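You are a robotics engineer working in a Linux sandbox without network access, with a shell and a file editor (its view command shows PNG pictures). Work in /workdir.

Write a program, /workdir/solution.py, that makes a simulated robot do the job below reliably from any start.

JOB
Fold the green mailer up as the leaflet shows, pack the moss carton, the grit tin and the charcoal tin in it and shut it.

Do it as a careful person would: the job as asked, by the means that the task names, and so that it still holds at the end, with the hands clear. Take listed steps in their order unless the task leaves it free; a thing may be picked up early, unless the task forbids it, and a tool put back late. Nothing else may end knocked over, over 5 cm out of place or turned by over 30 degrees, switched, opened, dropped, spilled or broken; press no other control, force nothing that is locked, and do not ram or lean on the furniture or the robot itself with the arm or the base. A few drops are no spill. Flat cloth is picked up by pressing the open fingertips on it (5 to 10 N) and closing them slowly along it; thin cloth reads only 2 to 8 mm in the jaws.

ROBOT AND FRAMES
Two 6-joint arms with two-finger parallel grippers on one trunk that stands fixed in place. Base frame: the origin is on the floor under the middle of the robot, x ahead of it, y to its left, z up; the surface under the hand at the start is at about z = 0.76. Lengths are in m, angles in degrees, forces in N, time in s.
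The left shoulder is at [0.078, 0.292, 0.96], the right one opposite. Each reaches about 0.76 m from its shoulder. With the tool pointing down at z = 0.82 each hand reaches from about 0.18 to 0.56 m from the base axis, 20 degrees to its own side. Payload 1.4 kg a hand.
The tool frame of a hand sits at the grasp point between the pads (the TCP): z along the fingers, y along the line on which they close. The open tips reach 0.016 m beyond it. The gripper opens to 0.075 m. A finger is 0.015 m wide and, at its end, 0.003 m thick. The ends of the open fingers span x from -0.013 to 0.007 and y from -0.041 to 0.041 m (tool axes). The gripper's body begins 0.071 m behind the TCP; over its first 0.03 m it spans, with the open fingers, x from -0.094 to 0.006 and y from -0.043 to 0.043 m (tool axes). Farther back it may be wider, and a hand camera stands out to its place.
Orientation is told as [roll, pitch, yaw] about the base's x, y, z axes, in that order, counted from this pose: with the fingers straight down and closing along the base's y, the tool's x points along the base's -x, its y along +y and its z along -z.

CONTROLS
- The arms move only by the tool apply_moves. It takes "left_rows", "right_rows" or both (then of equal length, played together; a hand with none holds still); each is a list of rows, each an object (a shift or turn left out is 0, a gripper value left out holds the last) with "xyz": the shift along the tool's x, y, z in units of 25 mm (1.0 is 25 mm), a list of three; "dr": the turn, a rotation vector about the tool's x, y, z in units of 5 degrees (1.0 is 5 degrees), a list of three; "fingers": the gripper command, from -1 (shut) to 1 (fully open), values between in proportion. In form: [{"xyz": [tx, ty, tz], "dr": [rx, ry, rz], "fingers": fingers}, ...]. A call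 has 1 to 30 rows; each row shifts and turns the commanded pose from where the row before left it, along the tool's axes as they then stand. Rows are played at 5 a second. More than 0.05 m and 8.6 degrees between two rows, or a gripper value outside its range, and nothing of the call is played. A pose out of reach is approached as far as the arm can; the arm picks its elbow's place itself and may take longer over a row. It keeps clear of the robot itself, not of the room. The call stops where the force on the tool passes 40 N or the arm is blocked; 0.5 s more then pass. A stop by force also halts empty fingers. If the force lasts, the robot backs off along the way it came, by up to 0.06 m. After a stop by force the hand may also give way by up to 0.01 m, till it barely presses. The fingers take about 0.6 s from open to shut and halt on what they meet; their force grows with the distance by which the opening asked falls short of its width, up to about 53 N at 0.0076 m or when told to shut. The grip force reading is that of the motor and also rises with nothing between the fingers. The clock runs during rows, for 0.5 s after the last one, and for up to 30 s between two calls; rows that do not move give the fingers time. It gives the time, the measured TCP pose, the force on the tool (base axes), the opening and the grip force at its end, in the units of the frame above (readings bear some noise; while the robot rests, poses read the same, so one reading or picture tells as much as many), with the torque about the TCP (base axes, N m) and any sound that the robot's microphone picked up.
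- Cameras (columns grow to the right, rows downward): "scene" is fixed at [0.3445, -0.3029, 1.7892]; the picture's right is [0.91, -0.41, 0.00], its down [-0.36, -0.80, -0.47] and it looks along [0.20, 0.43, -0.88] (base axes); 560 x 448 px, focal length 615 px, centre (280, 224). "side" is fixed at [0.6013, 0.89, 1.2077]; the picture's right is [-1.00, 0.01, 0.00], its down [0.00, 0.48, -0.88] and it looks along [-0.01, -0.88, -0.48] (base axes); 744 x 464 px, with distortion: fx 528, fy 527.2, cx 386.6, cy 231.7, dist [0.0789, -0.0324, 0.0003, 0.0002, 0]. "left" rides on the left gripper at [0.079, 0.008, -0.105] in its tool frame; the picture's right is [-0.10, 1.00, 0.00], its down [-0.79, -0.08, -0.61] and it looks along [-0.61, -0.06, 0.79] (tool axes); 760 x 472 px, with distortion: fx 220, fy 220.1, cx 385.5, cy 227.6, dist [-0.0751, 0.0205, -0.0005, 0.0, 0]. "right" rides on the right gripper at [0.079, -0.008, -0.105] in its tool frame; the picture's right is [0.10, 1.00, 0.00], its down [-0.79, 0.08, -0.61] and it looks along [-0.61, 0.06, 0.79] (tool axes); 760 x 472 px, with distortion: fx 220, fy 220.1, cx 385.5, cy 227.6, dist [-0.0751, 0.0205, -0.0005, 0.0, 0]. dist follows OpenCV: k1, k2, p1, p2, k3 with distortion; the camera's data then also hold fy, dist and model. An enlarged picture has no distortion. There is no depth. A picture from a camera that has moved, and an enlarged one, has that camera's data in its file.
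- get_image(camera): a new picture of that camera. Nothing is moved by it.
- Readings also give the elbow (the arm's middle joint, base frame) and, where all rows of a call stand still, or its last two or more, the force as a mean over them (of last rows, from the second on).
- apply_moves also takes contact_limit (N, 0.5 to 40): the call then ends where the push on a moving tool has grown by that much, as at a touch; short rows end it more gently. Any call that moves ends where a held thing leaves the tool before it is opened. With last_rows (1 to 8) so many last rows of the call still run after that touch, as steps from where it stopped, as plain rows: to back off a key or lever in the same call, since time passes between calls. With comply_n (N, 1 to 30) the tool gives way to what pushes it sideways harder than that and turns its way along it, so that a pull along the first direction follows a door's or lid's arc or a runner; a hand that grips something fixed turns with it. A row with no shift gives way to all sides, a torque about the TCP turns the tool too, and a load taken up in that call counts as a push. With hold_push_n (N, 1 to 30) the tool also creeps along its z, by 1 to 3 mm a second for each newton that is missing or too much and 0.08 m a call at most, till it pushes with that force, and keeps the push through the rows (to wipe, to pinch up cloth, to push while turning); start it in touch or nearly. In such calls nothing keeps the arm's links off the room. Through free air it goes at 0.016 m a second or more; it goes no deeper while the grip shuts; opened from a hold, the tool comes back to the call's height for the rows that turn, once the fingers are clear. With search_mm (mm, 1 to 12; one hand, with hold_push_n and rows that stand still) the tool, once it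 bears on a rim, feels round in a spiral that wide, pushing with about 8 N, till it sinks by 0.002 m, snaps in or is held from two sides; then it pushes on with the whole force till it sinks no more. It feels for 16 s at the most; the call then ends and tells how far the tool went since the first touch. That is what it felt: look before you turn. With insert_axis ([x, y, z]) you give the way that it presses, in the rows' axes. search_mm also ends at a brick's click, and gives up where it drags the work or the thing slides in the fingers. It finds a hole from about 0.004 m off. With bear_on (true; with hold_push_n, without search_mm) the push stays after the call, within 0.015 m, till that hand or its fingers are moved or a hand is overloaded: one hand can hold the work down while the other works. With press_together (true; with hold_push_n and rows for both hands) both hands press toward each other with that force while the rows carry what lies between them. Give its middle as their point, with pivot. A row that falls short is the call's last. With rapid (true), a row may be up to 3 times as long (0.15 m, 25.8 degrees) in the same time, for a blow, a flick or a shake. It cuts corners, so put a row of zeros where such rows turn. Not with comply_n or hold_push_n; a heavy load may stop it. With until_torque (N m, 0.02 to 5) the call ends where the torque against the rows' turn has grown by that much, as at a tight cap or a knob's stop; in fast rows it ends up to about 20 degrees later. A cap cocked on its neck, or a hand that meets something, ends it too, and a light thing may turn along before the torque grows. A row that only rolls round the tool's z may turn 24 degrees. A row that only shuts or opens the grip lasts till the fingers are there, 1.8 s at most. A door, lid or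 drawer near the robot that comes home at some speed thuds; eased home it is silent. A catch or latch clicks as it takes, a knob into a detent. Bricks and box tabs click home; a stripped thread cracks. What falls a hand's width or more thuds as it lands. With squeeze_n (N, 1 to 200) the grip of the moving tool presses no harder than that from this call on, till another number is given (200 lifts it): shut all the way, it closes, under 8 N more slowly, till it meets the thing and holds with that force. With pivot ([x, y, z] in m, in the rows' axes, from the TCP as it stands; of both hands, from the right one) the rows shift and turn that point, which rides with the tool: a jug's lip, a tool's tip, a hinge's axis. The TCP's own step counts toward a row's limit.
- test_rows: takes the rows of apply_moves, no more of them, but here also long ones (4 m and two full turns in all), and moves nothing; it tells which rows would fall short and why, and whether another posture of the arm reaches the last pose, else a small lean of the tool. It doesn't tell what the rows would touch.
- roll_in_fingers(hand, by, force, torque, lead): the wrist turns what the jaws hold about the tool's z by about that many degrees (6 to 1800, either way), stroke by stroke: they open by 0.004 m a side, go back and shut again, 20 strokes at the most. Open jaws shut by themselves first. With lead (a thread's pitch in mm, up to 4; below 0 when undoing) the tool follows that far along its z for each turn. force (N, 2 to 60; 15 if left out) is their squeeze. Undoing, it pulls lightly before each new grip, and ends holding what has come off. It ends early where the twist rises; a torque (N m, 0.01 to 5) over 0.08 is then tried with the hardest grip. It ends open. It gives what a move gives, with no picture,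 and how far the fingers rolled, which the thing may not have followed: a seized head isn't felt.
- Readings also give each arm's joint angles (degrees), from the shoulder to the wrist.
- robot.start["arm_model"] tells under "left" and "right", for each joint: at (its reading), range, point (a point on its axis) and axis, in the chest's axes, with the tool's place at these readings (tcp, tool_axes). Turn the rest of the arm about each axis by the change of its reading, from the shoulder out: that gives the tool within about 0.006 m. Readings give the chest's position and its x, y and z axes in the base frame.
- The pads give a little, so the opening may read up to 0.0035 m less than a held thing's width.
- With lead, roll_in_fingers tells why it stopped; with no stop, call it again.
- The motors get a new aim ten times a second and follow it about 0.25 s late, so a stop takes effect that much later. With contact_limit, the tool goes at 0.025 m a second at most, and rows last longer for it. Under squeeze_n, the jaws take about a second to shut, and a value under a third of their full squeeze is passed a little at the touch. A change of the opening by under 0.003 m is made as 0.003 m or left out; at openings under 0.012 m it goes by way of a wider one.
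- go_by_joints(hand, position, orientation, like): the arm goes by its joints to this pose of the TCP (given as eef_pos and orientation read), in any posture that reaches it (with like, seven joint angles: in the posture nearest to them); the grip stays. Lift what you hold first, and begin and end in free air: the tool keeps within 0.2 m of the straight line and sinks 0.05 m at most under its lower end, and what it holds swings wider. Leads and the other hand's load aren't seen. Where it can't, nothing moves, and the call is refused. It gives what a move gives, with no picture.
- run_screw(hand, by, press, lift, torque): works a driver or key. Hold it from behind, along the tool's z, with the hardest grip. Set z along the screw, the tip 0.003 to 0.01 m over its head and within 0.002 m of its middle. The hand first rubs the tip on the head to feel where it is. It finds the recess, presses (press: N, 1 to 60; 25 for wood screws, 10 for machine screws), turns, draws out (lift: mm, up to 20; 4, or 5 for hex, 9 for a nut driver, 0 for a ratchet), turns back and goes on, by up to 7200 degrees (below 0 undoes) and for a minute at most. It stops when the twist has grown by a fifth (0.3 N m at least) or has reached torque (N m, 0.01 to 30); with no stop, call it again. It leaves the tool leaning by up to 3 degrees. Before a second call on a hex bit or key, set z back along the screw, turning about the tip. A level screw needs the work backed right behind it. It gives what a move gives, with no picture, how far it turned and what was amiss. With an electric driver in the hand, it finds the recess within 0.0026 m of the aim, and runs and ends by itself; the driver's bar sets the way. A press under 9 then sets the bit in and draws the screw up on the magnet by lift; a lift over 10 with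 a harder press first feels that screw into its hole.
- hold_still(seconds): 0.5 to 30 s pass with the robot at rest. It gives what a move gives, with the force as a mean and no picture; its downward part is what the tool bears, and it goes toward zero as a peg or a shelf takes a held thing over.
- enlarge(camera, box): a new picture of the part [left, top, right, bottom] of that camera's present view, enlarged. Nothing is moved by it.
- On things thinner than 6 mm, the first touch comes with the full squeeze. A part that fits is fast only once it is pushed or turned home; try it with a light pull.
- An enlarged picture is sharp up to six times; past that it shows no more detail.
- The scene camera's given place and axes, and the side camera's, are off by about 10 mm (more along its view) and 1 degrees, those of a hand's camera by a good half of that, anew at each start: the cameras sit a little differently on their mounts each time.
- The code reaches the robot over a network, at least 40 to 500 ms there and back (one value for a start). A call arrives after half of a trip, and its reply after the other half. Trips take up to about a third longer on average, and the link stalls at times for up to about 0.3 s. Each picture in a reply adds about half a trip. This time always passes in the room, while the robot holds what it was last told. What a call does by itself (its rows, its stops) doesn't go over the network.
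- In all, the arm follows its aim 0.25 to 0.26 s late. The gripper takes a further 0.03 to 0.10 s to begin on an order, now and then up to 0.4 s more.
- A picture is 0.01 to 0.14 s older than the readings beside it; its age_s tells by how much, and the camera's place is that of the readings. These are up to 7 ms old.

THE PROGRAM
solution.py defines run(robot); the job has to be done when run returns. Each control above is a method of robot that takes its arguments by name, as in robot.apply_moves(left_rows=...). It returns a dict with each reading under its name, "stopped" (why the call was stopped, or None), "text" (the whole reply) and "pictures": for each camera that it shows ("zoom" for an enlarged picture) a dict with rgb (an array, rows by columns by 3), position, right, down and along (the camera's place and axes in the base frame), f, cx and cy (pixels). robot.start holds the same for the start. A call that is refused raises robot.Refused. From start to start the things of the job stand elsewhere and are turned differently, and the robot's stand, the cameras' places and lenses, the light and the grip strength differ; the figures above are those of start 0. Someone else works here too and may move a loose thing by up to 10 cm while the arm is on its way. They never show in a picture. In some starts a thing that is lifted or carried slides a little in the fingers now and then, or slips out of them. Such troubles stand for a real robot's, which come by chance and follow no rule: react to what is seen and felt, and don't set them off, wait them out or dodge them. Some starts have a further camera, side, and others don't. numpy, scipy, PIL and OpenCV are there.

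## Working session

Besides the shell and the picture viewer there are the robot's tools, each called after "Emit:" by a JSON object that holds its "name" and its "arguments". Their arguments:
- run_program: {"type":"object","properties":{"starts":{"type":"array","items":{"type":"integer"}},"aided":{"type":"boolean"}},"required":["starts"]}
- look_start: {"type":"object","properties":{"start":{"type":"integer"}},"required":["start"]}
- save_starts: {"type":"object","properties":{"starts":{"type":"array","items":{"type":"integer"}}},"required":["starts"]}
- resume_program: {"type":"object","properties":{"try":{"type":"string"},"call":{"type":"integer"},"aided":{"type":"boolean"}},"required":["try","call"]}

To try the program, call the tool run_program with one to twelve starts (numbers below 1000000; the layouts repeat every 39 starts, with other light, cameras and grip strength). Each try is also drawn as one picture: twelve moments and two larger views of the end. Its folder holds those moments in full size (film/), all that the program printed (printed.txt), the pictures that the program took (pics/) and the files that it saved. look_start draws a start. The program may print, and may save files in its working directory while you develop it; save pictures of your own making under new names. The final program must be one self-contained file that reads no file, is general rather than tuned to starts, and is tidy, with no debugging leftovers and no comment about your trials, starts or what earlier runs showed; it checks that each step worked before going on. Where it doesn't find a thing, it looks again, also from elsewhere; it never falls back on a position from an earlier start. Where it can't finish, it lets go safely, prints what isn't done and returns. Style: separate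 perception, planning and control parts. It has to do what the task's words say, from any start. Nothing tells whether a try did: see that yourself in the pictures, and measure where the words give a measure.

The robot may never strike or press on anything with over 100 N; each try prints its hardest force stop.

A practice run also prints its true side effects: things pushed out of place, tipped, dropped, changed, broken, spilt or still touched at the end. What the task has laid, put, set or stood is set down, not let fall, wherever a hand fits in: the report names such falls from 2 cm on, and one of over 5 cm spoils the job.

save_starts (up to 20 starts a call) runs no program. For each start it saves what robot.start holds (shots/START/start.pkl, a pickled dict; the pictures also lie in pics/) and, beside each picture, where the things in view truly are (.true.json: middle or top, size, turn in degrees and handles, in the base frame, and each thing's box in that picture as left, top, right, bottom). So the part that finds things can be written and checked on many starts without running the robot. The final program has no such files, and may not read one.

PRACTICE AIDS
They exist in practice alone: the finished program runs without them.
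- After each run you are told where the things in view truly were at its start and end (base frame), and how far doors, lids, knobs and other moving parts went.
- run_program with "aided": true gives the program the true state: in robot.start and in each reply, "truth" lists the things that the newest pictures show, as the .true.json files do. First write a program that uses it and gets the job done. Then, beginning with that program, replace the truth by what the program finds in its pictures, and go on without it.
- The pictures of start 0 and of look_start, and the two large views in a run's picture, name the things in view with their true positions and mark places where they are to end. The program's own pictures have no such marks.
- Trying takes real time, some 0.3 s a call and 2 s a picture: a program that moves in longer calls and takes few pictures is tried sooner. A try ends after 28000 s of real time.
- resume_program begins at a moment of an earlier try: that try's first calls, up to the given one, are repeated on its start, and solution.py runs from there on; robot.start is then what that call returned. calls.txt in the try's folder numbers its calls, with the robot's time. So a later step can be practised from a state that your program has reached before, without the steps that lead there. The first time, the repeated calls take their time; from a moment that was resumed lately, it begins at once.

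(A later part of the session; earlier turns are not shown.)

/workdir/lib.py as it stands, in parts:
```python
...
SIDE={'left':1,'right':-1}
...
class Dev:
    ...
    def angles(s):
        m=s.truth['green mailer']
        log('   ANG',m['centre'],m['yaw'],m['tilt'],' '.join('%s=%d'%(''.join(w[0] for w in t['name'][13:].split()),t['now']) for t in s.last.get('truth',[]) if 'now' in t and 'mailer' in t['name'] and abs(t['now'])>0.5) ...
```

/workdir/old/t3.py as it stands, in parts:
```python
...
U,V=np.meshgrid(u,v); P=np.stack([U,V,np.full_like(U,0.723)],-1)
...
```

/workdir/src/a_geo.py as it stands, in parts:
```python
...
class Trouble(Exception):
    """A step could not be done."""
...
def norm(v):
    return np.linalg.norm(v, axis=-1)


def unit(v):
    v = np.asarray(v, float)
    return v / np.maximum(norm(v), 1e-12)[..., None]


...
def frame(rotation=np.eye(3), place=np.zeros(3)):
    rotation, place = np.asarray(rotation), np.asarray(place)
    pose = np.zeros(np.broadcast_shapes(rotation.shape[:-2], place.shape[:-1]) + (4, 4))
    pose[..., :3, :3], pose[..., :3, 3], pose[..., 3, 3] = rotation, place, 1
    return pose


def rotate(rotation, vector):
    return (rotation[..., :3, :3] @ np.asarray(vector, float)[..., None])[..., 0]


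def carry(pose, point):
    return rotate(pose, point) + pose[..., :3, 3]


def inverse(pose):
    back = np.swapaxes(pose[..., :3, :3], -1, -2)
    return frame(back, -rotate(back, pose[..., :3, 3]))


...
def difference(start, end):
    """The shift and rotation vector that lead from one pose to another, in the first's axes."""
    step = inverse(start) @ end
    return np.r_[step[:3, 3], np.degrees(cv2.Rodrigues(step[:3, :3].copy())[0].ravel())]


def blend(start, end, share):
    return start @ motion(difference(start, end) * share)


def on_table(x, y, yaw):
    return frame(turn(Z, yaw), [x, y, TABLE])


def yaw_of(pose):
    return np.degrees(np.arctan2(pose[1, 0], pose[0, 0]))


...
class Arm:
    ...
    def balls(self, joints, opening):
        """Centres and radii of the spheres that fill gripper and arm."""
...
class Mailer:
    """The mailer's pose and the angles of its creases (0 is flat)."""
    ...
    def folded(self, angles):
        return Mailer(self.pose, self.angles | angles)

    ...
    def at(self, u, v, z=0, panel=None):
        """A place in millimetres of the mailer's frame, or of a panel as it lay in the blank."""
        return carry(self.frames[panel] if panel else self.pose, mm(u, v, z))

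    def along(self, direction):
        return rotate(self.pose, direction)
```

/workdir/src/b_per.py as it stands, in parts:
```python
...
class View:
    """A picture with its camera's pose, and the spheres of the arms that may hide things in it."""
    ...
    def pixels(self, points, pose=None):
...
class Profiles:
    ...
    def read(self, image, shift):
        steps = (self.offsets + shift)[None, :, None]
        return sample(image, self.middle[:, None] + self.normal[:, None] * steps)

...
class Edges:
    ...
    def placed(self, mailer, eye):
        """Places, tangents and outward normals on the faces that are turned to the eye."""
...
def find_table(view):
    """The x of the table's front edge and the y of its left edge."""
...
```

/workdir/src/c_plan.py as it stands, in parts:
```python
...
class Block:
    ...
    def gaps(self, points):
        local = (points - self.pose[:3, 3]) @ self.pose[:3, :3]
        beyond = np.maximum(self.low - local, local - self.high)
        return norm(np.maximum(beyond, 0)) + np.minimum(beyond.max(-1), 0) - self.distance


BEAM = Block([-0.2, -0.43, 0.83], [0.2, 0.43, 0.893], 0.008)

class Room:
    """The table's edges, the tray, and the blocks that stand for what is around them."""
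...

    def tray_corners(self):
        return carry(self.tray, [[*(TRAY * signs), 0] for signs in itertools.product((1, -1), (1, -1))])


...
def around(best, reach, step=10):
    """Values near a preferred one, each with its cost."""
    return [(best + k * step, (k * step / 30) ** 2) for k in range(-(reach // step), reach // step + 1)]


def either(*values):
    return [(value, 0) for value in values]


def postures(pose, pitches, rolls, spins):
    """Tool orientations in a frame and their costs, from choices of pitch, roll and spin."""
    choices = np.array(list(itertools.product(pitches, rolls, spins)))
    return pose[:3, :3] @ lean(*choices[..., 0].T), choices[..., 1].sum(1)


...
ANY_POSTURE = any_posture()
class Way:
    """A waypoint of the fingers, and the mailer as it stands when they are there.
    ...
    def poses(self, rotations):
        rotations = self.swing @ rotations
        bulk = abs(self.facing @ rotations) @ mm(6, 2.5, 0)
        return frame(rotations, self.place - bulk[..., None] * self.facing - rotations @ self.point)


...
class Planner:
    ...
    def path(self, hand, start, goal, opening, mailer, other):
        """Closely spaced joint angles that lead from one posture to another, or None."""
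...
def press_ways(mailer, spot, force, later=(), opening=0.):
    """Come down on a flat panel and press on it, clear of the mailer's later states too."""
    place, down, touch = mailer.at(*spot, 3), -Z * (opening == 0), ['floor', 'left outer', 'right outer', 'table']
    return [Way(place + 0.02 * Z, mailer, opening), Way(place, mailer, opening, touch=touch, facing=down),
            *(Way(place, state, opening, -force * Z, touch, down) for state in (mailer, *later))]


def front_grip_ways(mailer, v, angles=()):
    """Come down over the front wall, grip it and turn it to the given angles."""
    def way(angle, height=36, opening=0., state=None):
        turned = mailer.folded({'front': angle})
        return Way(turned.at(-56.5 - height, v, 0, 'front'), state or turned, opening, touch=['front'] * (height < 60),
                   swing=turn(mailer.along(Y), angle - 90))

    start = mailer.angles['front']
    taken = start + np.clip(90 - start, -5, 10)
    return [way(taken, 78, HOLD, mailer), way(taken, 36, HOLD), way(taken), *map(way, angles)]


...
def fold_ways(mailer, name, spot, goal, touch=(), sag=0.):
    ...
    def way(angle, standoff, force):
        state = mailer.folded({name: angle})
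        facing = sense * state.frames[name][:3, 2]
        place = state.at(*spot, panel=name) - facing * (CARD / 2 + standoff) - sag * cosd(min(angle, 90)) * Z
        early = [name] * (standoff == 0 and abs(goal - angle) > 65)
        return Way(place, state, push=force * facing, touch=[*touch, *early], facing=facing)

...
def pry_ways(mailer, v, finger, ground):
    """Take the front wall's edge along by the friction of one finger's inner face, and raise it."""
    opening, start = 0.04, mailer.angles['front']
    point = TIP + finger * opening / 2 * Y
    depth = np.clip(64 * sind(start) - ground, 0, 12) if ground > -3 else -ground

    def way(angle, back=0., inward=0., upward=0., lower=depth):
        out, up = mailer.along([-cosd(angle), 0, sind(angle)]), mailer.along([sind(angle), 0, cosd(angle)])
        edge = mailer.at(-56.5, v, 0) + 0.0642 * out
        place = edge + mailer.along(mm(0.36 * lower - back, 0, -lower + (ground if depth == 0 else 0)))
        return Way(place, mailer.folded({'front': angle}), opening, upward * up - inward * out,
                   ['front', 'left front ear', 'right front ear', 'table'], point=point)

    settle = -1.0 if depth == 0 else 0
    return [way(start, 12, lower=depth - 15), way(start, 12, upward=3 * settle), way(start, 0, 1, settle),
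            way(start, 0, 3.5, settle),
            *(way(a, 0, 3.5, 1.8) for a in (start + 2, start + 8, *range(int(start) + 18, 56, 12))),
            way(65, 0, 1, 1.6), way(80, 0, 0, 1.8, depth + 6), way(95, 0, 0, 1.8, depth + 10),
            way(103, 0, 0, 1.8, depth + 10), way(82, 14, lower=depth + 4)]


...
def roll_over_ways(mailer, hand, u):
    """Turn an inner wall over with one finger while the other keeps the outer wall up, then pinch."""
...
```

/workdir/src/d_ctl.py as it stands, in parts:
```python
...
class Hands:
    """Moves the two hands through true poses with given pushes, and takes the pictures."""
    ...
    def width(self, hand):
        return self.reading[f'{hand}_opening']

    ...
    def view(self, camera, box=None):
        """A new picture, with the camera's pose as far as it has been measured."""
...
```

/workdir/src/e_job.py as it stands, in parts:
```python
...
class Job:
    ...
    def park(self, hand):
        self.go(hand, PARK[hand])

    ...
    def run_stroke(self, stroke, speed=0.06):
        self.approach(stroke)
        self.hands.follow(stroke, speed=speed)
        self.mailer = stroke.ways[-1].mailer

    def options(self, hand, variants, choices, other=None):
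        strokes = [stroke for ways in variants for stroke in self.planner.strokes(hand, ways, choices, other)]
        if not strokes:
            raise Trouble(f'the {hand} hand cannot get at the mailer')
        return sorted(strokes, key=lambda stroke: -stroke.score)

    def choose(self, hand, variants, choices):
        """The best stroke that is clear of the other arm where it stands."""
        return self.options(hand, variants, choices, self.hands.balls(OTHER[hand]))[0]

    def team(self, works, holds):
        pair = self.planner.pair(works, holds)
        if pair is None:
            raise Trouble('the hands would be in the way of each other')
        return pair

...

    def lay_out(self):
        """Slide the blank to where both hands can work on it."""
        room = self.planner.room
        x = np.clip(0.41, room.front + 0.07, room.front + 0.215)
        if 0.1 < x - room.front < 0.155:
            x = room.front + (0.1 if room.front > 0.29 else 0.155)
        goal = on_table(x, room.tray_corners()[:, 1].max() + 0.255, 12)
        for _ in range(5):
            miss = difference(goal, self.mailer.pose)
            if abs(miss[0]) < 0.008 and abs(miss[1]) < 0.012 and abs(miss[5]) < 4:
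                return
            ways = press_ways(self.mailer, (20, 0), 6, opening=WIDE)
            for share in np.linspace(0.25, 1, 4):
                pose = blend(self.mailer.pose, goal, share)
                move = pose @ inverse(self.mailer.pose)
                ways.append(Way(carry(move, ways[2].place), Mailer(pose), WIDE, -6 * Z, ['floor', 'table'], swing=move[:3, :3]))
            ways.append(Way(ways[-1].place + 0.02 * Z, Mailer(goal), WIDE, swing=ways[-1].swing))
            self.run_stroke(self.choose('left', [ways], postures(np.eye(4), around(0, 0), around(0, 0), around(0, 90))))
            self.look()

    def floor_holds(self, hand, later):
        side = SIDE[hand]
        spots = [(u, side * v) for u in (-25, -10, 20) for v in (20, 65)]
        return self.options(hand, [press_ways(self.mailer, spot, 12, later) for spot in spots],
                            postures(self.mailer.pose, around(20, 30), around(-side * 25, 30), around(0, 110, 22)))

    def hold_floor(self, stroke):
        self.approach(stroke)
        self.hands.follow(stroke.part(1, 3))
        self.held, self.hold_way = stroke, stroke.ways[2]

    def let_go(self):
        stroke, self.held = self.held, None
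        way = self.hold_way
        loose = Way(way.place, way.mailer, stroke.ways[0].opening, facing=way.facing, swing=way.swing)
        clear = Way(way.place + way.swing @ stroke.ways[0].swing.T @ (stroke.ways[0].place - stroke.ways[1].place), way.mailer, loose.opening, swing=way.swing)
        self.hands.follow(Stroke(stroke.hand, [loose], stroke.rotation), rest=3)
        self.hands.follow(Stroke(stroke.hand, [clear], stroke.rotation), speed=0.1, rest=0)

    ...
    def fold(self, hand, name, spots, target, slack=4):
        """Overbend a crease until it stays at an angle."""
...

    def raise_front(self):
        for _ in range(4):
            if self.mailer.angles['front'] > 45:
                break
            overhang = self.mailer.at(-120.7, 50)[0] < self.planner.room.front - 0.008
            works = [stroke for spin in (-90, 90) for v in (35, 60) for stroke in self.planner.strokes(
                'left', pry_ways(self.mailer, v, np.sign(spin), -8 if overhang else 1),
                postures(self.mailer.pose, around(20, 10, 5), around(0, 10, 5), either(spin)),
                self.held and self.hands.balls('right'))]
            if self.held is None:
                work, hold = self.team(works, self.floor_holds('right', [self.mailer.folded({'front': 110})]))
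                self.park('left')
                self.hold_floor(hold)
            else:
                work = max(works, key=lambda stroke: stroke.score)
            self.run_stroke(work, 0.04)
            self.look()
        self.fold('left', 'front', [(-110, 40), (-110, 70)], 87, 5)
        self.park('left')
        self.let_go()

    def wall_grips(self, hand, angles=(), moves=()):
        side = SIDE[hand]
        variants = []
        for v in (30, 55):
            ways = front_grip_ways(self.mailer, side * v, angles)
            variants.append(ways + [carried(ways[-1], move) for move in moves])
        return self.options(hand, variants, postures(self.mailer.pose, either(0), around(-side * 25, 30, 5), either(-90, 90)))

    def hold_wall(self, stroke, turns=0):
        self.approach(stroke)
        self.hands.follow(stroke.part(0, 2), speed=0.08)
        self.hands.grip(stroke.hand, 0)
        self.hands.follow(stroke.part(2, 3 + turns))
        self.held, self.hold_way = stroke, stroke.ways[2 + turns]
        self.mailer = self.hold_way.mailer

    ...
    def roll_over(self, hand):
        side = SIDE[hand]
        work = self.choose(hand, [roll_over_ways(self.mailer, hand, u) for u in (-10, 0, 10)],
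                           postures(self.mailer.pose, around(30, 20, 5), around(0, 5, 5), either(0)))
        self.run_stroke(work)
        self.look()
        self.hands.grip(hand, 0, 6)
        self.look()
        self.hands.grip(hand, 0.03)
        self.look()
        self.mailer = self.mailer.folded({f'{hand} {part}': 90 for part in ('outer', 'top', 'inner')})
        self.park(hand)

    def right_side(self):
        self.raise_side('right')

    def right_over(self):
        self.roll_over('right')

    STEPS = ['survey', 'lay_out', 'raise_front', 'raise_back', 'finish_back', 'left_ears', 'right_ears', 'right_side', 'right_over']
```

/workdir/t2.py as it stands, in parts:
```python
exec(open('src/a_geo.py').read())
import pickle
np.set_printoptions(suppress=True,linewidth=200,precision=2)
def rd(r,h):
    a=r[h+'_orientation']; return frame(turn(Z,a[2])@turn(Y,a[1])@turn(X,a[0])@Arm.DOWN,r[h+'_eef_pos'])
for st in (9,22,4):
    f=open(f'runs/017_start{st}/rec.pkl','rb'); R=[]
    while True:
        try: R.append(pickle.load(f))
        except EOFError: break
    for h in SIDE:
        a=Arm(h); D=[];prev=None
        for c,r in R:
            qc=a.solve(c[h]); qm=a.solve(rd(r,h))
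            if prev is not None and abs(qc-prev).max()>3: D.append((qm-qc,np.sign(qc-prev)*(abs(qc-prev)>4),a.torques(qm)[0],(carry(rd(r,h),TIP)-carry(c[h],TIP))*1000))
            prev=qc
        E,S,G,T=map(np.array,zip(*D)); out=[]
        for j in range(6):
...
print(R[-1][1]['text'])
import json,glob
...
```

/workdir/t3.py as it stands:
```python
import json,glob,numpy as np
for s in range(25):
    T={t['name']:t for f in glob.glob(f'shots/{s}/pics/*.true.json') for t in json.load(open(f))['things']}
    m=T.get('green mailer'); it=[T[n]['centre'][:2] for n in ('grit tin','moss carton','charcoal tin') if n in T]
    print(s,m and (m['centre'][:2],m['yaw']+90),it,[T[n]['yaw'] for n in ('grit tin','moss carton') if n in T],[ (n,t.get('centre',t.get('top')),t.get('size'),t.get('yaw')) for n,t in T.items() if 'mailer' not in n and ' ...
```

```bash
cd /workdir && sed -i 's/early = \[name\] \* (standoff == 0 and abs(goal - angle) > 65)/early = [name] if standoff == 0 and abs(goal - angle) > 65 else []/' src/c_plan.py; export OMP_NUM_THREADS=1; python3 fake.py 9 -v 2 | tail -n +12; wc -l src/*
```

```text
     r [   5. -145.    3.] [25, 30, 0] m 7.8
     l [120. 105. 109.] [0, -55, 0] m 9.6
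left_ears
     l [-63. 128.  39.] [8, -13, 79] m 1.1
     l [ 62. 128.  40.] [10, -28, 81] m 1.6
right_ears
     l [-56.  30.  37.] [0, -25, -90] m 12.8
     r [ -58. -128.   40.] [12, 28, -75] m 1.5
     r [  62. -128.   40.] [12, 28, -75] m 1.5
right_side
     r [  10. -200.    9.] [20, 45, 0] m 4.8
right_over
  ! right best [20, 5, 0]: 4:arm=-19 5:arm=-18 6:arm=-17 8:tuck=-14 7:arm=-14 7:tuck=-12
  ! right best [25, 5, 0]: 6:arm=-19 4:arm=-18 7:arm=-16 5:arm=-16 8:arm=-10 8:tuck=-6
9 [410. 117.] 153s survey 99/0s lay_out 17/0s raise_front 9/1s raise_back 6/1s finish_back 8/1s left_ears 1/2s right_ears 1/1s right_side 5/0s right_over FAILED the right hand cannot get at the mailer @['right_over', 'roll_over', 'choose', 'options']
  318 src/a_geo.py
  307 src/b_per.py
  354 src/c_plan.py
  116 src/d_ctl.py
  266 src/e_job.py
 1361 total
```

```bash
cd /workdir && python3 - <<'E'
s=open('src/e_job.py').read()
s=s.replace('''        work = self.choose(hand, [roll_over_ways(self.mailer, hand, u) for u in (-10, 0, 10)],
                           postures(self.mailer.pose, around(30, 20, 5), around(0, 5, 5), either(0)))
''','''        self.let_go()
        works = self.options(hand, [roll_over_ways(self.mailer, hand, u) for u in (-10, 0, 10)],
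                             postures(self.mailer.pose, around(30, 20, 5), around(0, 10, 5), either(0)))
        work, hold = self.team(works, self.floor_holds(OTHER[hand], []))
        self.hold_floor(hold)
''').replace("for v in (20, 65)]","for v in (20, 40, 65)]")
open('src/e_job.py','w').write(s)
E
export OMP_NUM_THREADS=1; python3 fake.py 9 -v 12 | tail -n +20
```

```text
     r [  62. -128.   40.] [12, 28, -75] m 1.5
right_side
     r [  10. -200.    9.] [20, 45, 0] m 4.8
right_over
     l [20. 20.  3.] [40, -15, 0] m -0.6
     r [  0. -98. 117.] [25, 10, 0] m 4.7
9 [410. 117.] 177s survey 99/0s lay_out 17/0s raise_front 9/1s raise_back 6/1s finish_back 8/1s left_ears 1/1s right_ears 1/1s right_side 5/0s right_over -1/2s
```

```bash
cd /workdir && mkdir -p old2 && mv lib.py per.py exp.py dry.py pp t2.py t3.py cal.pkl pnp.pkl log.txt old2/ && cat > dev.py <<'E'


# ---- dev hooks ----
import pickle,io,base64,zlib,traceback,time
np.set_printoptions(suppress=True,linewidth=220,precision=1)
_log=open('log.txt','a')
def log(*a): print(*a,file=_log,flush=True)
SHORT={'front wall':'front','back wall':'back','lid':'lid','tuck flap':'tuck'}
for _h in SIDE:
    for _a,_b in (('front ear',)*2,('back ear',)*2,('outer wall','outer'),('wall top','top'),('inner wall','inner'),('lid wing','wing')): SHORT[f'{_h} {_a}']=f'{_h} {_b}'
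def ab(n): return ''.join(w[0] for w in n.split()) if ' ' in n else n[:2].upper()
def show(A): return ' '.join('%s=%.0f'%(ab(n),a) for n,a in A.items() if abs(a)>=1.5)
class Spy:
    def __init__(s,r,n=0): s.r=r; s.n=n; s.start=r.start; s.Refused=r.Refused; s.truth={}; s.t=0; s.pic=None; s.note(r.start)
    def note(s,x):
        for t in x.get('truth',[]): s.truth[t['name']]=t
        s.t=x.get('time_s',s.t)
        if x.get('pictures'): s.pic=list(x['pictures'].values())[0]
    def __getattr__(s,name):
        def f(**k):
            x=getattr(s.r,name)(**k); s.n+=1; s.note(x)
            if name=='apply_moves':
                for l in x['text'].split('\n'):
                    if not l.startswith(('left_','right_','time_s','chest','left joints','right joints')): log('   TXT',s.n,l[:200])
            return x
        return f
class Pk(pickle.Pickler):
    def persistent_id(s,o):
        if isinstance(o,Spy): return '@robot'
        if isinstance(o,type) and globals().get(o.__name__) is o: return o.__name__
class Un(pickle.Unpickler):
    def persistent_load(s,p): return s.robot if p=='@robot' else globals()[p]
_follow=Hands.follow
def follow(s,*st,**k):
    try: _follow(s,*st,**k)
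    finally:
        if VERBOSE:
            for x in st:
                w=x.ways[-1]; B=inverse(w.mailer.pose)
                log('   %d %s'%(s.robot.n,x.hand[0]),np.round(carry(B,w.place)*1000),'err',rotate(B,s.tip(x.hand,w.point)-carry(x.poses[-1],w.point))*1000,'F',rotate(B,np.array(s.reading[x.hand+'_wrist_force'])),'op %.1f'%(1000*s.width(x.hand)))
Hands.follow=follow
class DevJob(Job):
    def true_mailer(s):
        R=s.hands.robot; t=R.truth.get('green mailer')
        pose=s.gauge@on_table(*t['centre'][:2],t['yaw']+90) if t else s.mailer.pose
        A={SHORT[n[13:]]:t['now'] for n,t in R.truth.items() if n[13:] in SHORT and 'now' in t}
        return Mailer(pose,s.mailer.angles|A),[ab(n) for n in s.mailer.angles if n not in A],t
    def survey(s):
        R=s.hands.robot; Job.survey(s); t=R.truth['green mailer']
        s.gauge=s.mailer.pose@inverse(on_table(*t['centre'][:2],t['yaw']+90))
        a,b=(np.array(R.truth[n]['centre'][:2]) for n in('grit tin','charcoal tin')); r=s.planner.room
        s.planner.room=Room(*find_table(s.hands.view('scene')),s.gauge@on_table(*(a+b)/2,np.degrees(np.arctan2(*(b-a)[::-1]))))
        log('misfit %.2f'%s.misfit,'gauge',difference(on_table(*t['centre'][:2],t['yaw']+90),s.mailer.pose)*[1e3,1e3,1e3,1,1,1],'table %.3f %.3f'%(s.planner.room.front,s.planner.room.left))
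    def look(s,*a,**k):
        R=s.hands.robot; R.truth={}; V={}
        c=View(s.scene_pic).pixels(s.mailer.at(40,0,60)); x,y=np.clip(c,[110,88],[450,360]).astype(int).tolist()
        for n,box in (('scene',[x-110,y-88,x+110,y+88]),('left',None),('right',None)):
            v=s.hands.view(n,box); V[n]=(R.pic,v.pose,v.blockers)
        m,missing,t=s.true_mailer()
        pickle.dump(dict(call=R.n,views=V,truth=(m.pose,m.angles),expected=(s.mailer.pose,s.mailer.angles),missing=missing,raw=R.truth),open('looks.pkl','ab'))
        log('%d %.0fs LOOK'%(R.n,R.t),np.round(m.pose[:2,3]*1000),'%.0f'%yaw_of(m.pose),'tilt',t and t['tilt'],show(m.angles),'?'+','.join(missing) if missing else '')
        s.mailer=m
def run(robot):
    spy=Spy(robot)
    if CHECK:
        u=Un(io.BytesIO(zlib.decompress(base64.b64decode(CHECK)))); u.robot=spy; job,done,spy.n=u.load(); steps=DevJob.STEPS[DevJob.STEPS.index(done)+1:]
    else: job=DevJob(spy); steps=DevJob.STEPS; job.scene_pic=robot.start['pictures']['scene']
    for name in steps:
        log('==',name,spy.n,'%.0fs'%spy.t)
        try: getattr(job,name)()
        except Exception as e:
            log('FAILED',repr(e),[f.name for f in traceback.extract_tb(e.__traceback__)][1:] if isinstance(e,Trouble) else traceback.format_exc()[-600:])
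            job.look(); break
        job.hands.reading={k:v for k,v in job.hands.reading.items() if k not in('pictures','truth')}
        with open(f'ck_{name}_{spy.n}.pkl','wb') as f: Pk(f).dump((job,name,spy.n))
        if name==LAST: break
E
cat > mk <<'E'
#!/usr/bin/env python3
# ./mk LAST [run-prefix done-step] [-q]   (dev build)   |   ./mk final
import sys,glob,base64,zlib,os
a=[x for x in sys.argv[1:] if x!='-q']; s=''.join(open(f).read() for f in sorted(glob.glob('src/*.py')))
if a[0]!='final':
    ck=''
    if len(a)>2:
        f=glob.glob(f'runs/{a[1]}*/ck_{a[2]}_[0-9]*.pkl')[0]; ck=base64.b64encode(zlib.compress(open(f,'rb').read())).decode(); print(f)
    s+=f'\nLAST={a[0]!r}\nVERBOSE={"-q" not in sys.argv}\nCHECK={ck!r}\n'+open('dev.py').read()+(open('exp.py').read() if os.path.exists('exp.py') else '')
compile(s,'solution.py','exec'); open('solution.py','w').write(s)
E
cat > pr <<'E'
#!/bin/bash
d=$(ls -d runs/${1}* | tail -1); echo $d; cat $d/log.txt $d/printed.txt | grep -v "stops so far" | tr -s ' ' | cut -c1-260
E
./mk raise_front
```

```text
(no output)
```

Emit:
{"name": "run_program", "arguments": {"starts": [9], "aided": true}}

```text
start 9: the program ran to its end; ended at 142 s after 86 calls; force stops 0; side effects: refill is still touched; picture: runs/018_start9/film.png
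truly, at the start (base frame, m): green mailer middle [0.448, 0.122, 0.721], turned -91.0 degrees; moss carton middle [0.462, -0.236, 0.736], turned 67.0 degrees; green mailer inside top [0.452, 0.122, 0.723], turned -91.0 degrees; grit tin middle [0.385, -0.208, 0.735], turned 75.0 degrees; charcoal tin middle [0.539, -0.264, 0.736], turned 74.0 degrees; green mailer right front ear middle [0.358, 0.009, 0.721], turned to -0.0 degrees (shut 90.0, open 0.0); green mailer front wall middle [0.359, 0.124, 0.721], turned to 0.0 degrees (shut 90.0, open 0.0); green mailer right outer wall middle [0.445, -0.004, 0.721], turned to -0.0 degrees (shut 90.0, open 0.0); green mailer right wall top middle [0.445, -0.039, 0.721], turned to 0.0 degrees (shut 90.0, open 0.0); green mailer right inner wall middle [0.444, -0.075, 0.721], turned to 0.0 degrees (shut 90.0, open 0.0); green mailer left front ear middle [0.363, 0.239, 0.721], turned to -0.0 degrees (shut 90.0, open 0.0); green mailer right back ear middle [0.533, 0.005, 0.721], turned to 0.0 degrees (shut 90.0, open 0.0); green mailer back wall middle [0.537, 0.12, 0.721], turned to -0.0 degrees (shut 90.0, open 0.0); green mailer left outer wall middle [0.451, 0.248, 0.721], turned to -0.0 degrees (shut 90.0, open 0.0); green mailer left wall top middle [0.452, 0.284, 0.721], turned to 0.0 degrees (shut 90.0, open 0.0); goods tray middle [0.462, -0.236, 0.725], turned 70.0 degrees
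truly, at the end (base frame, m): green mailer middle [0.428, 0.123, 0.721], turned -95.0 degrees; moss carton middle [0.462, -0.236, 0.736], turned 67.0 degrees; green mailer inside top [0.432, 0.122, 0.723], turned -95.0 degrees; grit tin middle [0.385, -0.208, 0.735], turned 75.0 degrees; charcoal tin middle [0.539, -0.264, 0.736], turned 74.0 degrees; green mailer right outer wall middle [0.417, -0.003, 0.722], turned to 0.3 degrees (shut 90.0, open 0.0); green mailer right back ear middle [0.505, 0.0, 0.722], turned to 0.6 degrees (shut 90.0, open 0.0); green mailer right wall top middle [0.414, -0.038, 0.722], turned to 0.0 degrees (shut 90.0, open 0.0); green mailer left front ear middle [0.351, 0.245, 0.722], turned to 0.1 degrees (shut 90.0, open 0.0); green mailer front wall middle [0.34, 0.131, 0.722], turned to 0.0 degrees (shut 90.0, open 0.0); green mailer right front ear middle [0.331, 0.016, 0.722], turned to 0.1 degrees (shut 90.0, open 0.0); green mailer back wall middle [0.517, 0.115, 0.721], turned to 0.0 degrees (shut 90.0, open 0.0); green mailer left outer wall middle [0.44, 0.248, 0.722], turned to 0.1 degrees (shut 90.0, open 0.0); green mailer right inner wall middle [0.411, -0.074, 0.722], turned to 0.0 degrees (shut 90.0, open 0.0); green mailer left wall top middle [0.443, 0.284, 0.722], turned to -0.0 degrees (shut 90.0, open 0.0); green mailer right lid wing middle [0.595, 0.001, 0.722], turned to 0.5 degrees (shut 90.0, open 0.0)
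truly, parts that move: green mailer right front ear turns from 90 (shut) to 0 (open) degrees: -0 at the start, -0 to 0.1 on the way, 0.1 at the end; green mailer front wall turns from 90 (shut) to 0 (open) degrees: 0 at the start, 0 to 0.5 on the way, 0 at the end; green mailer right outer wall turns from 90 (shut) to 0 (open) degrees: -0 at the start, -0 to 0.6 on the way, 0.3 at the end; green mailer right wall top turns from 90 (shut) to 0 (open) degrees: 0 at the start, 0 to 0 on the way, 0 at the end; green mailer right inner wall turns from 90 (shut) to 0 (open) degrees: 0 at the start, 0 to 0 on the way, 0 at the end; green mailer left front ear turns from 90 (shut) to 0 (open) degrees: -0 at the start, -0 to 0.1 on the way, 0.1 at the end; green mailer right back ear turns from 90 (shut) to 0 (open) degrees: 0 at the start, 0 to 0.6 on the way, 0.6 at the end; green mailer back wall turns from 90 (shut) to 0 (open) degrees: -0 at the start, -0 to -0 on the way, 0 at the end
```

```bash
cd /workdir && ./pr
```

```text
runs/018_start9
== survey 0 0s
misfit 0.53 gauge [ 9.1 -8.6 0. 0. 0. -1.5] table 0.324 0.474
== lay_out 31 54s
 33 l [20. 0. 23.] err [-1.6 2.6 -5.9] F [ 0.9 -0.2 -1. ] op 75.0
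36 63s LOOK [436. 114.] -0 tilt 0 ?TU,li,lw,ri,rw
 38 l [20. 0. 23.] err [ 1.2 3.7 -5.4] F [ 0.3 0. -0.7] op 75.0
41 68s LOOK [429. 114.] 1 tilt 0 ?TU,li,lw,ri,rw
 43 l [20. 0. 23.] err [-0.6 2.6 -4.7] F [-0.3 -0. -0.8] op 75.0
46 73s LOOK [426. 113.] 1 tilt 0 ?TU,li,lw,ri,rw
 48 l [20. -0. 23.] err [-2.3 4.5 -6. ] F [ 0.3 0. -0.5] op 75.0
51 78s LOOK [424. 113.] 2 tilt 0 ?TU,li,lw,ri,rw
 53 l [20. 0. 23.] err [-0.8 3.6 -5.3] F [-0.2 -0.2 -0.2] op 75.0
56 83s LOOK [423. 113.] 2 tilt 0 ?TU,li,lw,ri,rw
== raise_front 56 83s
 59 r [ 20. -65. 3.] err [-0.5 -2.9 0.8] F [-0.6 -1.5 13.2] op 0.0
 62 l [-75. 60. 52.] err [ 0.8 1.8 -1.6] F [ 1.2 -0.5 -0.6] op 40.0
65 106s LOOK [429. 114.] -1 tilt 0 ?LI,TU,lbe,li,lw
 68 l [-75. 60. 52.] err [ 2.5 2. -0.2] F [ 1.2 -0.5 -0.3] op 40.0
71 116s LOOK [435. 115.] -5 tilt 0 ?LI,TU,lbe,li,lw
 74 l [-78. 60. 61.] err [ 0.5 1.3 -0.2] F [ 0.5 0.2 -0.3] op 40.0
77 131s LOOK [437. 115.] -6 tilt 0 ?LI,TU,lbe,li,lw
 80 l [-78. 60. 61.] err [ 1.3 4.1 -2.1] F [ 1.2 1.3 -0.1] op 40.0
83 141s LOOK [437. 115.] -6 tilt 0 ?LI,TU,lbe,li,lw
FAILED Trouble('the left hand cannot get at the mailer') ['raise_front', 'fold', 'fold_options', 'options']
86 141s LOOK [437. 115.] -6 tilt 0 ?LI,TU,lbe,li,lw
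```

```bash
cd /workdir && python3 - <<'E'
s=open('src/c_plan.py').read()
s=s.replace("[0.2, 0.43, 0.893], 0.008)","[0.185, 0.43, 0.893], 0.008)")
s=s.replace("opening, start = 0.04, mailer.angles['front']","opening, start = 0.06, mailer.angles['front']")
s=s.replace('''    def tray_corners(self):
        return carry(self.tray, [[*(TRAY * signs), 0] for signs in itertools.product((1, -1), (1, -1))])
''','''    def spare(self, mailer):
        """The least room between the mailer and the tray, the leaflet or the table's left end."""
        outline = EDGES.placed(mailer, Z)[0]
        return min(self.on_tray[0].gaps(outline).min(), self.front + 0.525 - outline[:, 0].max(),
                   self.left + 0.01 - outline[:, 1].max())

    def prying_place(self, blank):
        """The nearest place for the blank at which a finger gets at its front edge."""
        def flaw(shift):
            moved = blank.moved(frame(place=shift) @ blank.pose)
            edge = np.array([moved.at(-120.7, v)[0] for v in (-40, 40)])
            awkward = edge.min() < self.front + 0.035 and edge.max() > self.front - 0.02
            return (norm(shift) + awkward + 20 * (max(0.29 - edge.min(), 0) + max(0.004 - self.spare(moved), 0)
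                                                  + max(self.front + 0.065 - moved.pose[0, 3], 0))
                    + 4 * max(moved.pose[0, 3] - 0.44, 0))

        return min((mm(x, y, 0) for x in range(-100, 170, 10) for y in (0, -30, 30, 60)), key=flaw)

    def work_place(self, mailer, yaw):
        """The pose that is best for both hands: close to the tray, and well on the table."""
        x = np.clip(0.41, self.front + 0.075, self.front + 0.22)
        poses = [on_table(x, y, yaw) for y in np.arange(0.4, -0.01, -0.005)]
        clear = [self.on_tray[0].gaps(EDGES.placed(mailer.moved(pose), Z)[0]).min() > 0.022 for pose in poses]
        return poses[max(np.argmin(clear + [False]) - 1, 0)]
''')
s=s.replace('''def front_grip_ways''','''def drag_ways(mailer, shift):
    """Press lightly on the flat blank and slide it along."""
    ways = press_ways(mailer, (0, 0), 5)
    start, moved = ways[-1], mailer.moved(frame(place=shift) @ mailer.pose)
    pulls = [(0, mailer, 3.3), (1, moved, 3.3), (1, moved, 0)]
    return [*ways, *(Way(start.place + share * shift, state, 0, start.push + pull * unit(shift), start.touch, -Z)
                     for share, state, pull in pulls), Way(start.place + shift + 0.02 * Z, moved)]


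def front_grip_ways''')
open('src/c_plan.py','w').write(s)
s=open('src/e_job.py').read()
a=s.index('    def lay_out'); b=s.index('    def floor_holds')
s=s[:a]+'''    def lay_out(self):
        """Slide the blank to where a finger gets at its front edge."""
        shift = self.planner.room.prying_place(self.mailer)
        goal = self.mailer.pose[:3, 3] + shift
        for _ in range(4):
            if norm(shift) < 0.006:
                return
            self.run_stroke(self.choose('left', [drag_ways(self.mailer, shift)], ANY_POSTURE))
            self.look()
            shift = goal - self.mailer.pose[:3, 3]

'''+s[b:]
a=s.index('    def floor_holds'); b=s.index('    def hold_floor')
s=s[:a]+'''    def floor_holds(self, hand, later, spots=((20, 20), (20, 45), (-10, 20), (20, 65), (-10, 65), (-25, 65))):
        return self.options(hand, [press_ways(self.mailer, (u, SIDE[hand] * v), 14, later) for u, v in spots], ANY_POSTURE)

'''+s[b:]
s=s.replace('''        strokes = [stroke for ways in variants for stroke in self.planner.strokes(hand, ways, choices, other)]
''','''        strokes = [stroke for rank, ways in enumerate(variants)
                   for stroke in self.planner.strokes(hand, ways, (choices[0], choices[1] + 0.5 * rank), other)]
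''')
a=s.index('    def raise_front'); b=s.index('    def wall_grips')
s=s[:a]+'''    def pry_options(self, hand, other=None):
        strokes = []
        for spin, v in itertools.product((-90, 90), SIDE[hand] * np.array([30, 45])):
            overhang = self.mailer.at(-120.7, v)[0] < self.planner.room.front - 0.008
            strokes += self.planner.strokes(hand, pry_ways(self.mailer, v, np.sign(spin), -8 if overhang else 1),
                                            postures(self.mailer.pose, around(22, 4, 4), around(0, 10, 5), either(spin)), other)
        if not strokes:
            raise Trouble('no finger gets at the front edge')
        return sorted(strokes, key=lambda stroke: -stroke.score)

    def raise_front(self):
        hand = 'left' if yaw_of(self.mailer.pose) < 25 else 'right'
        work, hold = self.team(self.pry_options(hand), self.floor_holds(
            OTHER[hand], [self.mailer.folded({'front': 110})], [(35, 5), (35, 25), (35, 45)]))
        self.park(hand)
        self.hold_floor(hold)
        for _ in range(4):
            self.run_stroke(work, 0.04)
            self.look()
            if self.mailer.angles['front'] > 45:
                break
            work = self.pry_options(hand, self.hands.balls(OTHER[hand]))[0]
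        self.fold(hand, 'front', [(-110, SIDE[hand] * v) for v in (30, 60)], 87, 5)
        self.park(hand)
        self.let_go()

    def carry_to(self, hand, pose):
        """Take the mailer by its front wall and slide it to a pose."""
        start = self.mailer.pose
        moves = [blend(start, pose, share) @ inverse(start) for share in np.linspace(0.25, 1, 4)]
        self.hold_wall(self.wall_grips(hand, moves=moves)[0], len(moves))
        self.look()

    def set_out(self):
        self.park('left')
        self.carry_to('right', self.planner.room.work_place(self.mailer, 12))
        self.let_go()

'''+s[b:]
s=s.replace("'raise_front', 'raise_back'","'raise_front', 'set_out', 'raise_back'")
open('src/e_job.py','w').write(s)
E
export OMP_NUM_THREADS=1; python3 fake.py 9 -v 2 | head -8; (python3 fake.py 0,1,2,3,4,5,6,7,8,10,11,12 > f1.txt & python3 fake.py 13,14,15,16,17,18,19,20,21,22,23,24 > f2.txt; wait); cat f1.txt f2.txt | sed -e 's/survey 99.0s//; s/\/[0-9]*s//g; s/the //g' | cut -c1-230
```

```text
survey
lay_out
     l [0. 0. 3.] [0, 0, 1] m 20.7
raise_front
     r [35. -5.  3.] [5, 30, 0] m 12.2
     l [-130.   45.   -8.] [22, -10, 90] m 8.5
set_out
     r [-56. -30.  37.] [0, 25, 90] m 12.8
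0 [431. 220.] 156s  lay_out 17 raise_front 11 set_out 12 raise_back 5 finish_back 8 left_ears 1 right_ears 1 right_side FAILED right hand cannot get at mailer @['right_side', 'raise_side', 'choose', 'options']
1 [400.  40.] 153s  lay_out 12 raise_front 11 set_out 13 raise_back 5 finish_back 8 left_ears 1 right_ears 1 right_side FAILED right hand cannot get at mailer @['right_side', 'raise_side', 'choose', 'options']
2 [410.  50.] 187s  lay_out 16 raise_front 11 set_out 13 raise_back 5 finish_back 8 left_ears 1 right_ears 1 right_side 2 right_over -2
3 [410. 170.] 192s  lay_out 21 raise_front 11 set_out 13 raise_back 5 finish_back 8 left_ears 1 right_ears 1 right_side 0 right_over -2
4 [410.  30.] 186s  lay_out 17 raise_front 11 set_out 13 raise_back 5 finish_back 8 left_ears 2 right_ears 1 right_side -0 right_over -2
5 [423. 237.] 13s  lay_out 21 raise_front FAILED hands would be in way of each other @['raise_front', 'team']
6 [417. 257.] 13s  lay_out 21 raise_front FAILED no finger gets at front edge @['raise_front', 'pry_options']
7 [410.  90.] 185s  lay_out 99 raise_front 10 set_out 4 raise_back 5 finish_back 8 left_ears 1 right_ears 1 right_side 3 right_over -2
8 [410.  25.] 187s  lay_out 11 raise_front 15 set_out 13 raise_back 5 finish_back 8 left_ears 2 right_ears 1 right_side 2 right_over -2
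10 [410.  85.] 152s  lay_out 21 raise_front 11 set_out 13 raise_back 5 finish_back 8 left_ears 1 right_ears 1 right_side FAILED right hand cannot get at mailer @['right_side', 'raise_side', 'choose', 'options']
11 [410. 190.] 55s  lay_out 21 raise_front 14 set_out 13 raise_back FAILED left hand cannot get at mailer @['raise_back', 'options']
12 [410. 135.] 155s  lay_out 21 raise_front 4 set_out 5 raise_back 5 finish_back 8 left_ears 1 right_ears 1 right_side FAILED right hand cannot get at mailer @['right_side', 'raise_side', 'choose', 'options']
13 [410. 195.] 191s  lay_out 21 raise_front 14 set_out 10 raise_back 5 finish_back 8 left_ears 1 right_ears 1 right_side 4 right_over -2
14 [410.   5.] 188s  lay_out 18 raise_front 12 set_out 13 raise_back 5 finish_back 8 left_ears 1 right_ears 1 right_side 5 right_over -2
15 [396. 220.] 194s  lay_out 20 raise_front 10 set_out 7 raise_back 5 finish_back 8 left_ears 1 right_ears 1 right_side 2 right_over -2
16 [443. 254.] 40s  lay_out 21 raise_front 5 set_out FAILED right hand cannot get at mailer @['set_out', 'carry_to', 'wall_grips', 'options']
17 [410. 215.] 184s  lay_out 99 raise_front 6 set_out 7 raise_back 3 finish_back 8 left_ears 1 right_ears 1 right_side -0 right_over -2
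18 [410.  65.] 152s  lay_out 21 raise_front 3 set_out 13 raise_back 5 finish_back 8 left_ears 1 right_ears 1 right_side FAILED right hand cannot get at mailer @['right_side', 'raise_side', 'choose', 'options']
19 [410.  35.] 149s  lay_out 18 raise_front 11 set_out 13 raise_back 5 finish_back 8 left_ears 1 right_ears 1 right_side FAILED right hand cannot get at mailer @['right_side', 'raise_side', 'choose', 'options']
20 [410.  85.] 191s  lay_out 21 raise_front 7 set_out 13 raise_back 5 finish_back 8 left_ears 1 right_ears 1 right_side 6 right_over -2
21 [402. 154.] 13s  lay_out 21 raise_front FAILED hands would be in way of each other @['raise_front', 'team']
22 [410.  75.] 190s  lay_out 21 raise_front 3 set_out 13 raise_back 5 finish_back 8 left_ears 1 right_ears 1 right_side 6 right_over -2
23 [410. 230.] 193s  lay_out 21 raise_front 7 set_out 6 raise_back 2 finish_back 8 left_ears 1 right_ears 1 right_side 2 right_over -2
24 [410. 200.] 192s  lay_out 21 raise_front 14 set_out 9 raise_back 5 finish_back 8 left_ears 1 right_ears 1 right_side 4 right_over -2
```

```bash
cd /workdir && ./mk finish_back
```

```text
(no output)
```

Emit:
{"name": "run_program", "arguments": {"starts": [9,22], "aided": true}}

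```text
start 9: the program ran to its end; ended at 133 s after 73 calls; force stops 0; side effects: refill is still touched; refill front is still touched; picture: runs/019_start9/film.png
truly, at the start (base frame, m): green mailer middle [0.448, 0.122, 0.721], turned -91.0 degrees; moss carton middle [0.462, -0.236, 0.736], turned 67.0 degrees; green mailer inside top [0.452, 0.122, 0.723], turned -91.0 degrees; grit tin middle [0.385, -0.208, 0.735], turned 75.0 degrees; charcoal tin middle [0.539, -0.264, 0.736], turned 74.0 degrees; green mailer right front ear middle [0.358, 0.009, 0.721], turned to -0.0 degrees (shut 90.0, open 0.0); green mailer front wall middle [0.359, 0.124, 0.721], turned to 0.0 degrees (shut 90.0, open 0.0); green mailer right outer wall middle [0.445, -0.004, 0.721], turned to -0.0 degrees (shut 90.0, open 0.0); green mailer right wall top middle [0.445, -0.039, 0.721], turned to 0.0 degrees (shut 90.0, open 0.0); green mailer right inner wall middle [0.444, -0.075, 0.721], turned to 0.0 degrees (shut 90.0, open 0.0); green mailer left front ear middle [0.363, 0.239, 0.721], turned to -0.0 degrees (shut 90.0, open 0.0); green mailer right back ear middle [0.533, 0.005, 0.721], turned to 0.0 degrees (shut 90.0, open 0.0); green mailer back wall middle [0.537, 0.12, 0.721], turned to -0.0 degrees (shut 90.0, open 0.0); green mailer left outer wall middle [0.451, 0.248, 0.721], turned to -0.0 degrees (shut 90.0, open 0.0); green mailer left wall top middle [0.452, 0.284, 0.721], turned to 0.0 degrees (shut 90.0, open 0.0); goods tray middle [0.462, -0.236, 0.725], turned 70.0 degrees
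truly, at the end (base frame, m): green mailer middle [0.438, 0.125, 0.721], turned -102.0 degrees; moss carton middle [0.462, -0.236, 0.736], turned 67.0 degrees; green mailer inside top [0.442, 0.124, 0.723], turned -102.0 degrees; grit tin middle [0.385, -0.208, 0.735], turned 75.0 degrees; charcoal tin middle [0.539, -0.264, 0.736], turned 74.0 degrees; green mailer front wall middle [0.363, 0.141, 0.747], turned to 51.3 degrees (shut 90.0, open 0.0); green mailer back wall middle [0.525, 0.106, 0.722], turned to 0.0 degrees (shut 90.0, open 0.0); green mailer left front ear middle [0.388, 0.254, 0.746], turned to -0.0 degrees (shut 90.0, open 0.0); green mailer right back ear middle [0.5, -0.006, 0.722], turned to 0.1 degrees (shut 90.0, open 0.0); green mailer right outer wall middle [0.412, 0.002, 0.722], turned to 0.5 degrees (shut 90.0, open 0.0); green mailer left outer wall middle [0.465, 0.248, 0.722], turned to 0.1 degrees (shut 90.0, open 0.0); green mailer left back ear middle [0.548, 0.219, 0.722], turned to 0.3 degrees (shut 90.0, open 0.0); green mailer right front ear middle [0.34, 0.029, 0.746], turned to -0.0 degrees (shut 90.0, open 0.0); green mailer lid middle [0.611, 0.088, 0.722], turned to -0.0 degrees (shut 90.0, open 0.0); green mailer right wall top middle [0.404, -0.033, 0.722], turned to -0.0 degrees (shut 90.0, open 0.0); green mailer left wall top middle [0.472, 0.283, 0.722], turned to -0.1 degrees (shut 90.0, open 0.0)
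truly, parts that move: green mailer right front ear turns from 90 (shut) to 0 (open) degrees: -0 at the start, -0 to -0 on the way, -0 at the end; green mailer front wall turns from 90 (shut) to 0 (open) degrees: 0 at the start, 0 to 51.5 on the way, 51.3 at the end; green mailer right outer wall turns from 90 (shut) to 0 (open) degrees: -0 at the start, -0 to 0.6 on the way, 0.5 at the end; green mailer right wall top turns from 90 (shut) to 0 (open) degrees: 0 at the start, 0 to 0 on the way, -0 at the end; green mailer right inner wall turns from 90 (shut) to 0 (open) degrees: 0 at the start, 0 to 0 on the way, 0 at the end; green mailer left front ear turns from 90 (shut) to 0 (open) degrees: -0 at the start, -0 to -0 on the way, -0 at the end; green mailer right back ear turns from 90 (shut) to 0 (open) degrees: 0 at the start, 0 to 0.1 on the way, 0.1 at the end; green mailer back wall turns from 90 (shut) to 0 (open) degrees: -0 at the start, -0 to -0 on the way, 0 at the end

start 22: the program ran to its end; ended at 99 s after 54 calls; force stops 1, the hardest at 40 N; side effects: refill is still touched; picture: runs/019_start22/film.png
truly, at the start (base frame, m): green mailer middle [0.377, 0.072, 0.721], turned -94.0 degrees; moss carton middle [0.384, -0.323, 0.736], turned 15.0 degrees; green mailer inside top [0.381, 0.072, 0.723], turned -94.0 degrees; grit tin middle [0.359, -0.245, 0.735], turned 23.0 degrees; charcoal tin middle [0.409, -0.401, 0.736], turned 22.0 degrees; green mailer right front ear middle [0.281, -0.036, 0.721], turned to -0.0 degrees (shut 90.0, open 0.0); green mailer front wall middle [0.288, 0.079, 0.721], turned to 0.0 degrees (shut 90.0, open 0.0); goods tray middle [0.384, -0.323, 0.725], turned 18.0 degrees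; green mailer right outer wall middle [0.368, -0.054, 0.721], turned to -0.0 degrees (shut 90.0, open 0.0); green mailer right wall top middle [0.365, -0.089, 0.721], turned to 0.0 degrees (shut 90.0, open 0.0); green mailer right inner wall middle [0.362, -0.124, 0.721], turned to 0.0 degrees (shut 90.0, open 0.0); green mailer right back ear middle [0.456, -0.049, 0.721], turned to 0.0 degrees (shut 90.0, open 0.0); green mailer left front ear middle [0.298, 0.193, 0.721], turned to -0.0 degrees (shut 90.0, open 0.0); green mailer back wall middle [0.466, 0.065, 0.721], turned to -0.0 degrees (shut 90.0, open 0.0); green mailer left outer wall middle [0.386, 0.198, 0.721], turned to -0.0 degrees (shut 90.0, open 0.0); green mailer left wall top middle [0.389, 0.234, 0.721], turned to 0.0 degrees (shut 90.0, open 0.0)
truly, at the end (base frame, m): green mailer middle [0.403, 0.07, 0.722], turned -94.0 degrees; moss carton middle [0.384, -0.323, 0.736], turned 15.0 degrees; green mailer inside top [0.407, 0.07, 0.723], turned -94.0 degrees; grit tin middle [0.359, -0.245, 0.735], turned 23.0 degrees; charcoal tin middle [0.409, -0.401, 0.736], turned 22.0 degrees; green mailer back wall middle [0.492, 0.063, 0.721], turned to -0.0 degrees (shut 90.0, open 0.0); green mailer front wall middle [0.315, 0.077, 0.722], turned to 0.1 degrees (shut 90.0, open 0.0); green mailer left front ear middle [0.324, 0.192, 0.722], turned to 0.0 degrees (shut 90.0, open 0.0); green mailer right back ear middle [0.482, -0.051, 0.722], turned to 0.0 degrees (shut 90.0, open 0.0); green mailer right outer wall middle [0.393, -0.055, 0.722], turned to 0.0 degrees (shut 90.0, open 0.0); green mailer lid middle [0.579, 0.057, 0.722], turned to 0.1 degrees (shut 90.0, open 0.0); green mailer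 left back ear middle [0.499, 0.178, 0.722], turned to 0.0 degrees (shut 90.0, open 0.0); green mailer left outer wall middle [0.413, 0.196, 0.722], turned to 0.0 degrees (shut 90.0, open 0.0); green mailer right wall top middle [0.391, -0.091, 0.722], turned to 0.0 degrees (shut 90.0, open 0.0); green mailer right front ear middle [0.307, -0.038, 0.722], turned to 0.0 degrees (shut 90.0, open 0.0); green mailer left wall top middle [0.415, 0.232, 0.722], turned to 0.0 degrees (shut 90.0, open 0.0)
truly, parts that move: green mailer right front ear turns from 90 (shut) to 0 (open) degrees: -0 at the start, -0 to -0 on the way, 0 at the end; green mailer front wall turns from 90 (shut) to 0 (open) degrees: 0 at the start, 0 to 0.1 on the way, 0.1 at the end; green mailer right outer wall turns from 90 (shut) to 0 (open) degrees: -0 at the start, -0 to -0 on the way, 0 at the end; green mailer right wall top turns from 90 (shut) to 0 (open) degrees: 0 at the start, 0 to 0 on the way, 0 at the end; green mailer right inner wall turns from 90 (shut) to 0 (open) degrees: 0 at the start, 0 to 0 on the way, 0 at the end; green mailer right back ear turns from 90 (shut) to 0 (open) degrees: 0 at the start, 0 to 0 on the way, 0 at the end; green mailer left front ear turns from 90 (shut) to 0 (open) degrees: -0 at the start, -0 to -0 on the way, 0 at the end; green mailer back wall turns from 90 (shut) to 0 (open) degrees: -0 at the start, -0 to -0 on the way, -0 at the end
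```

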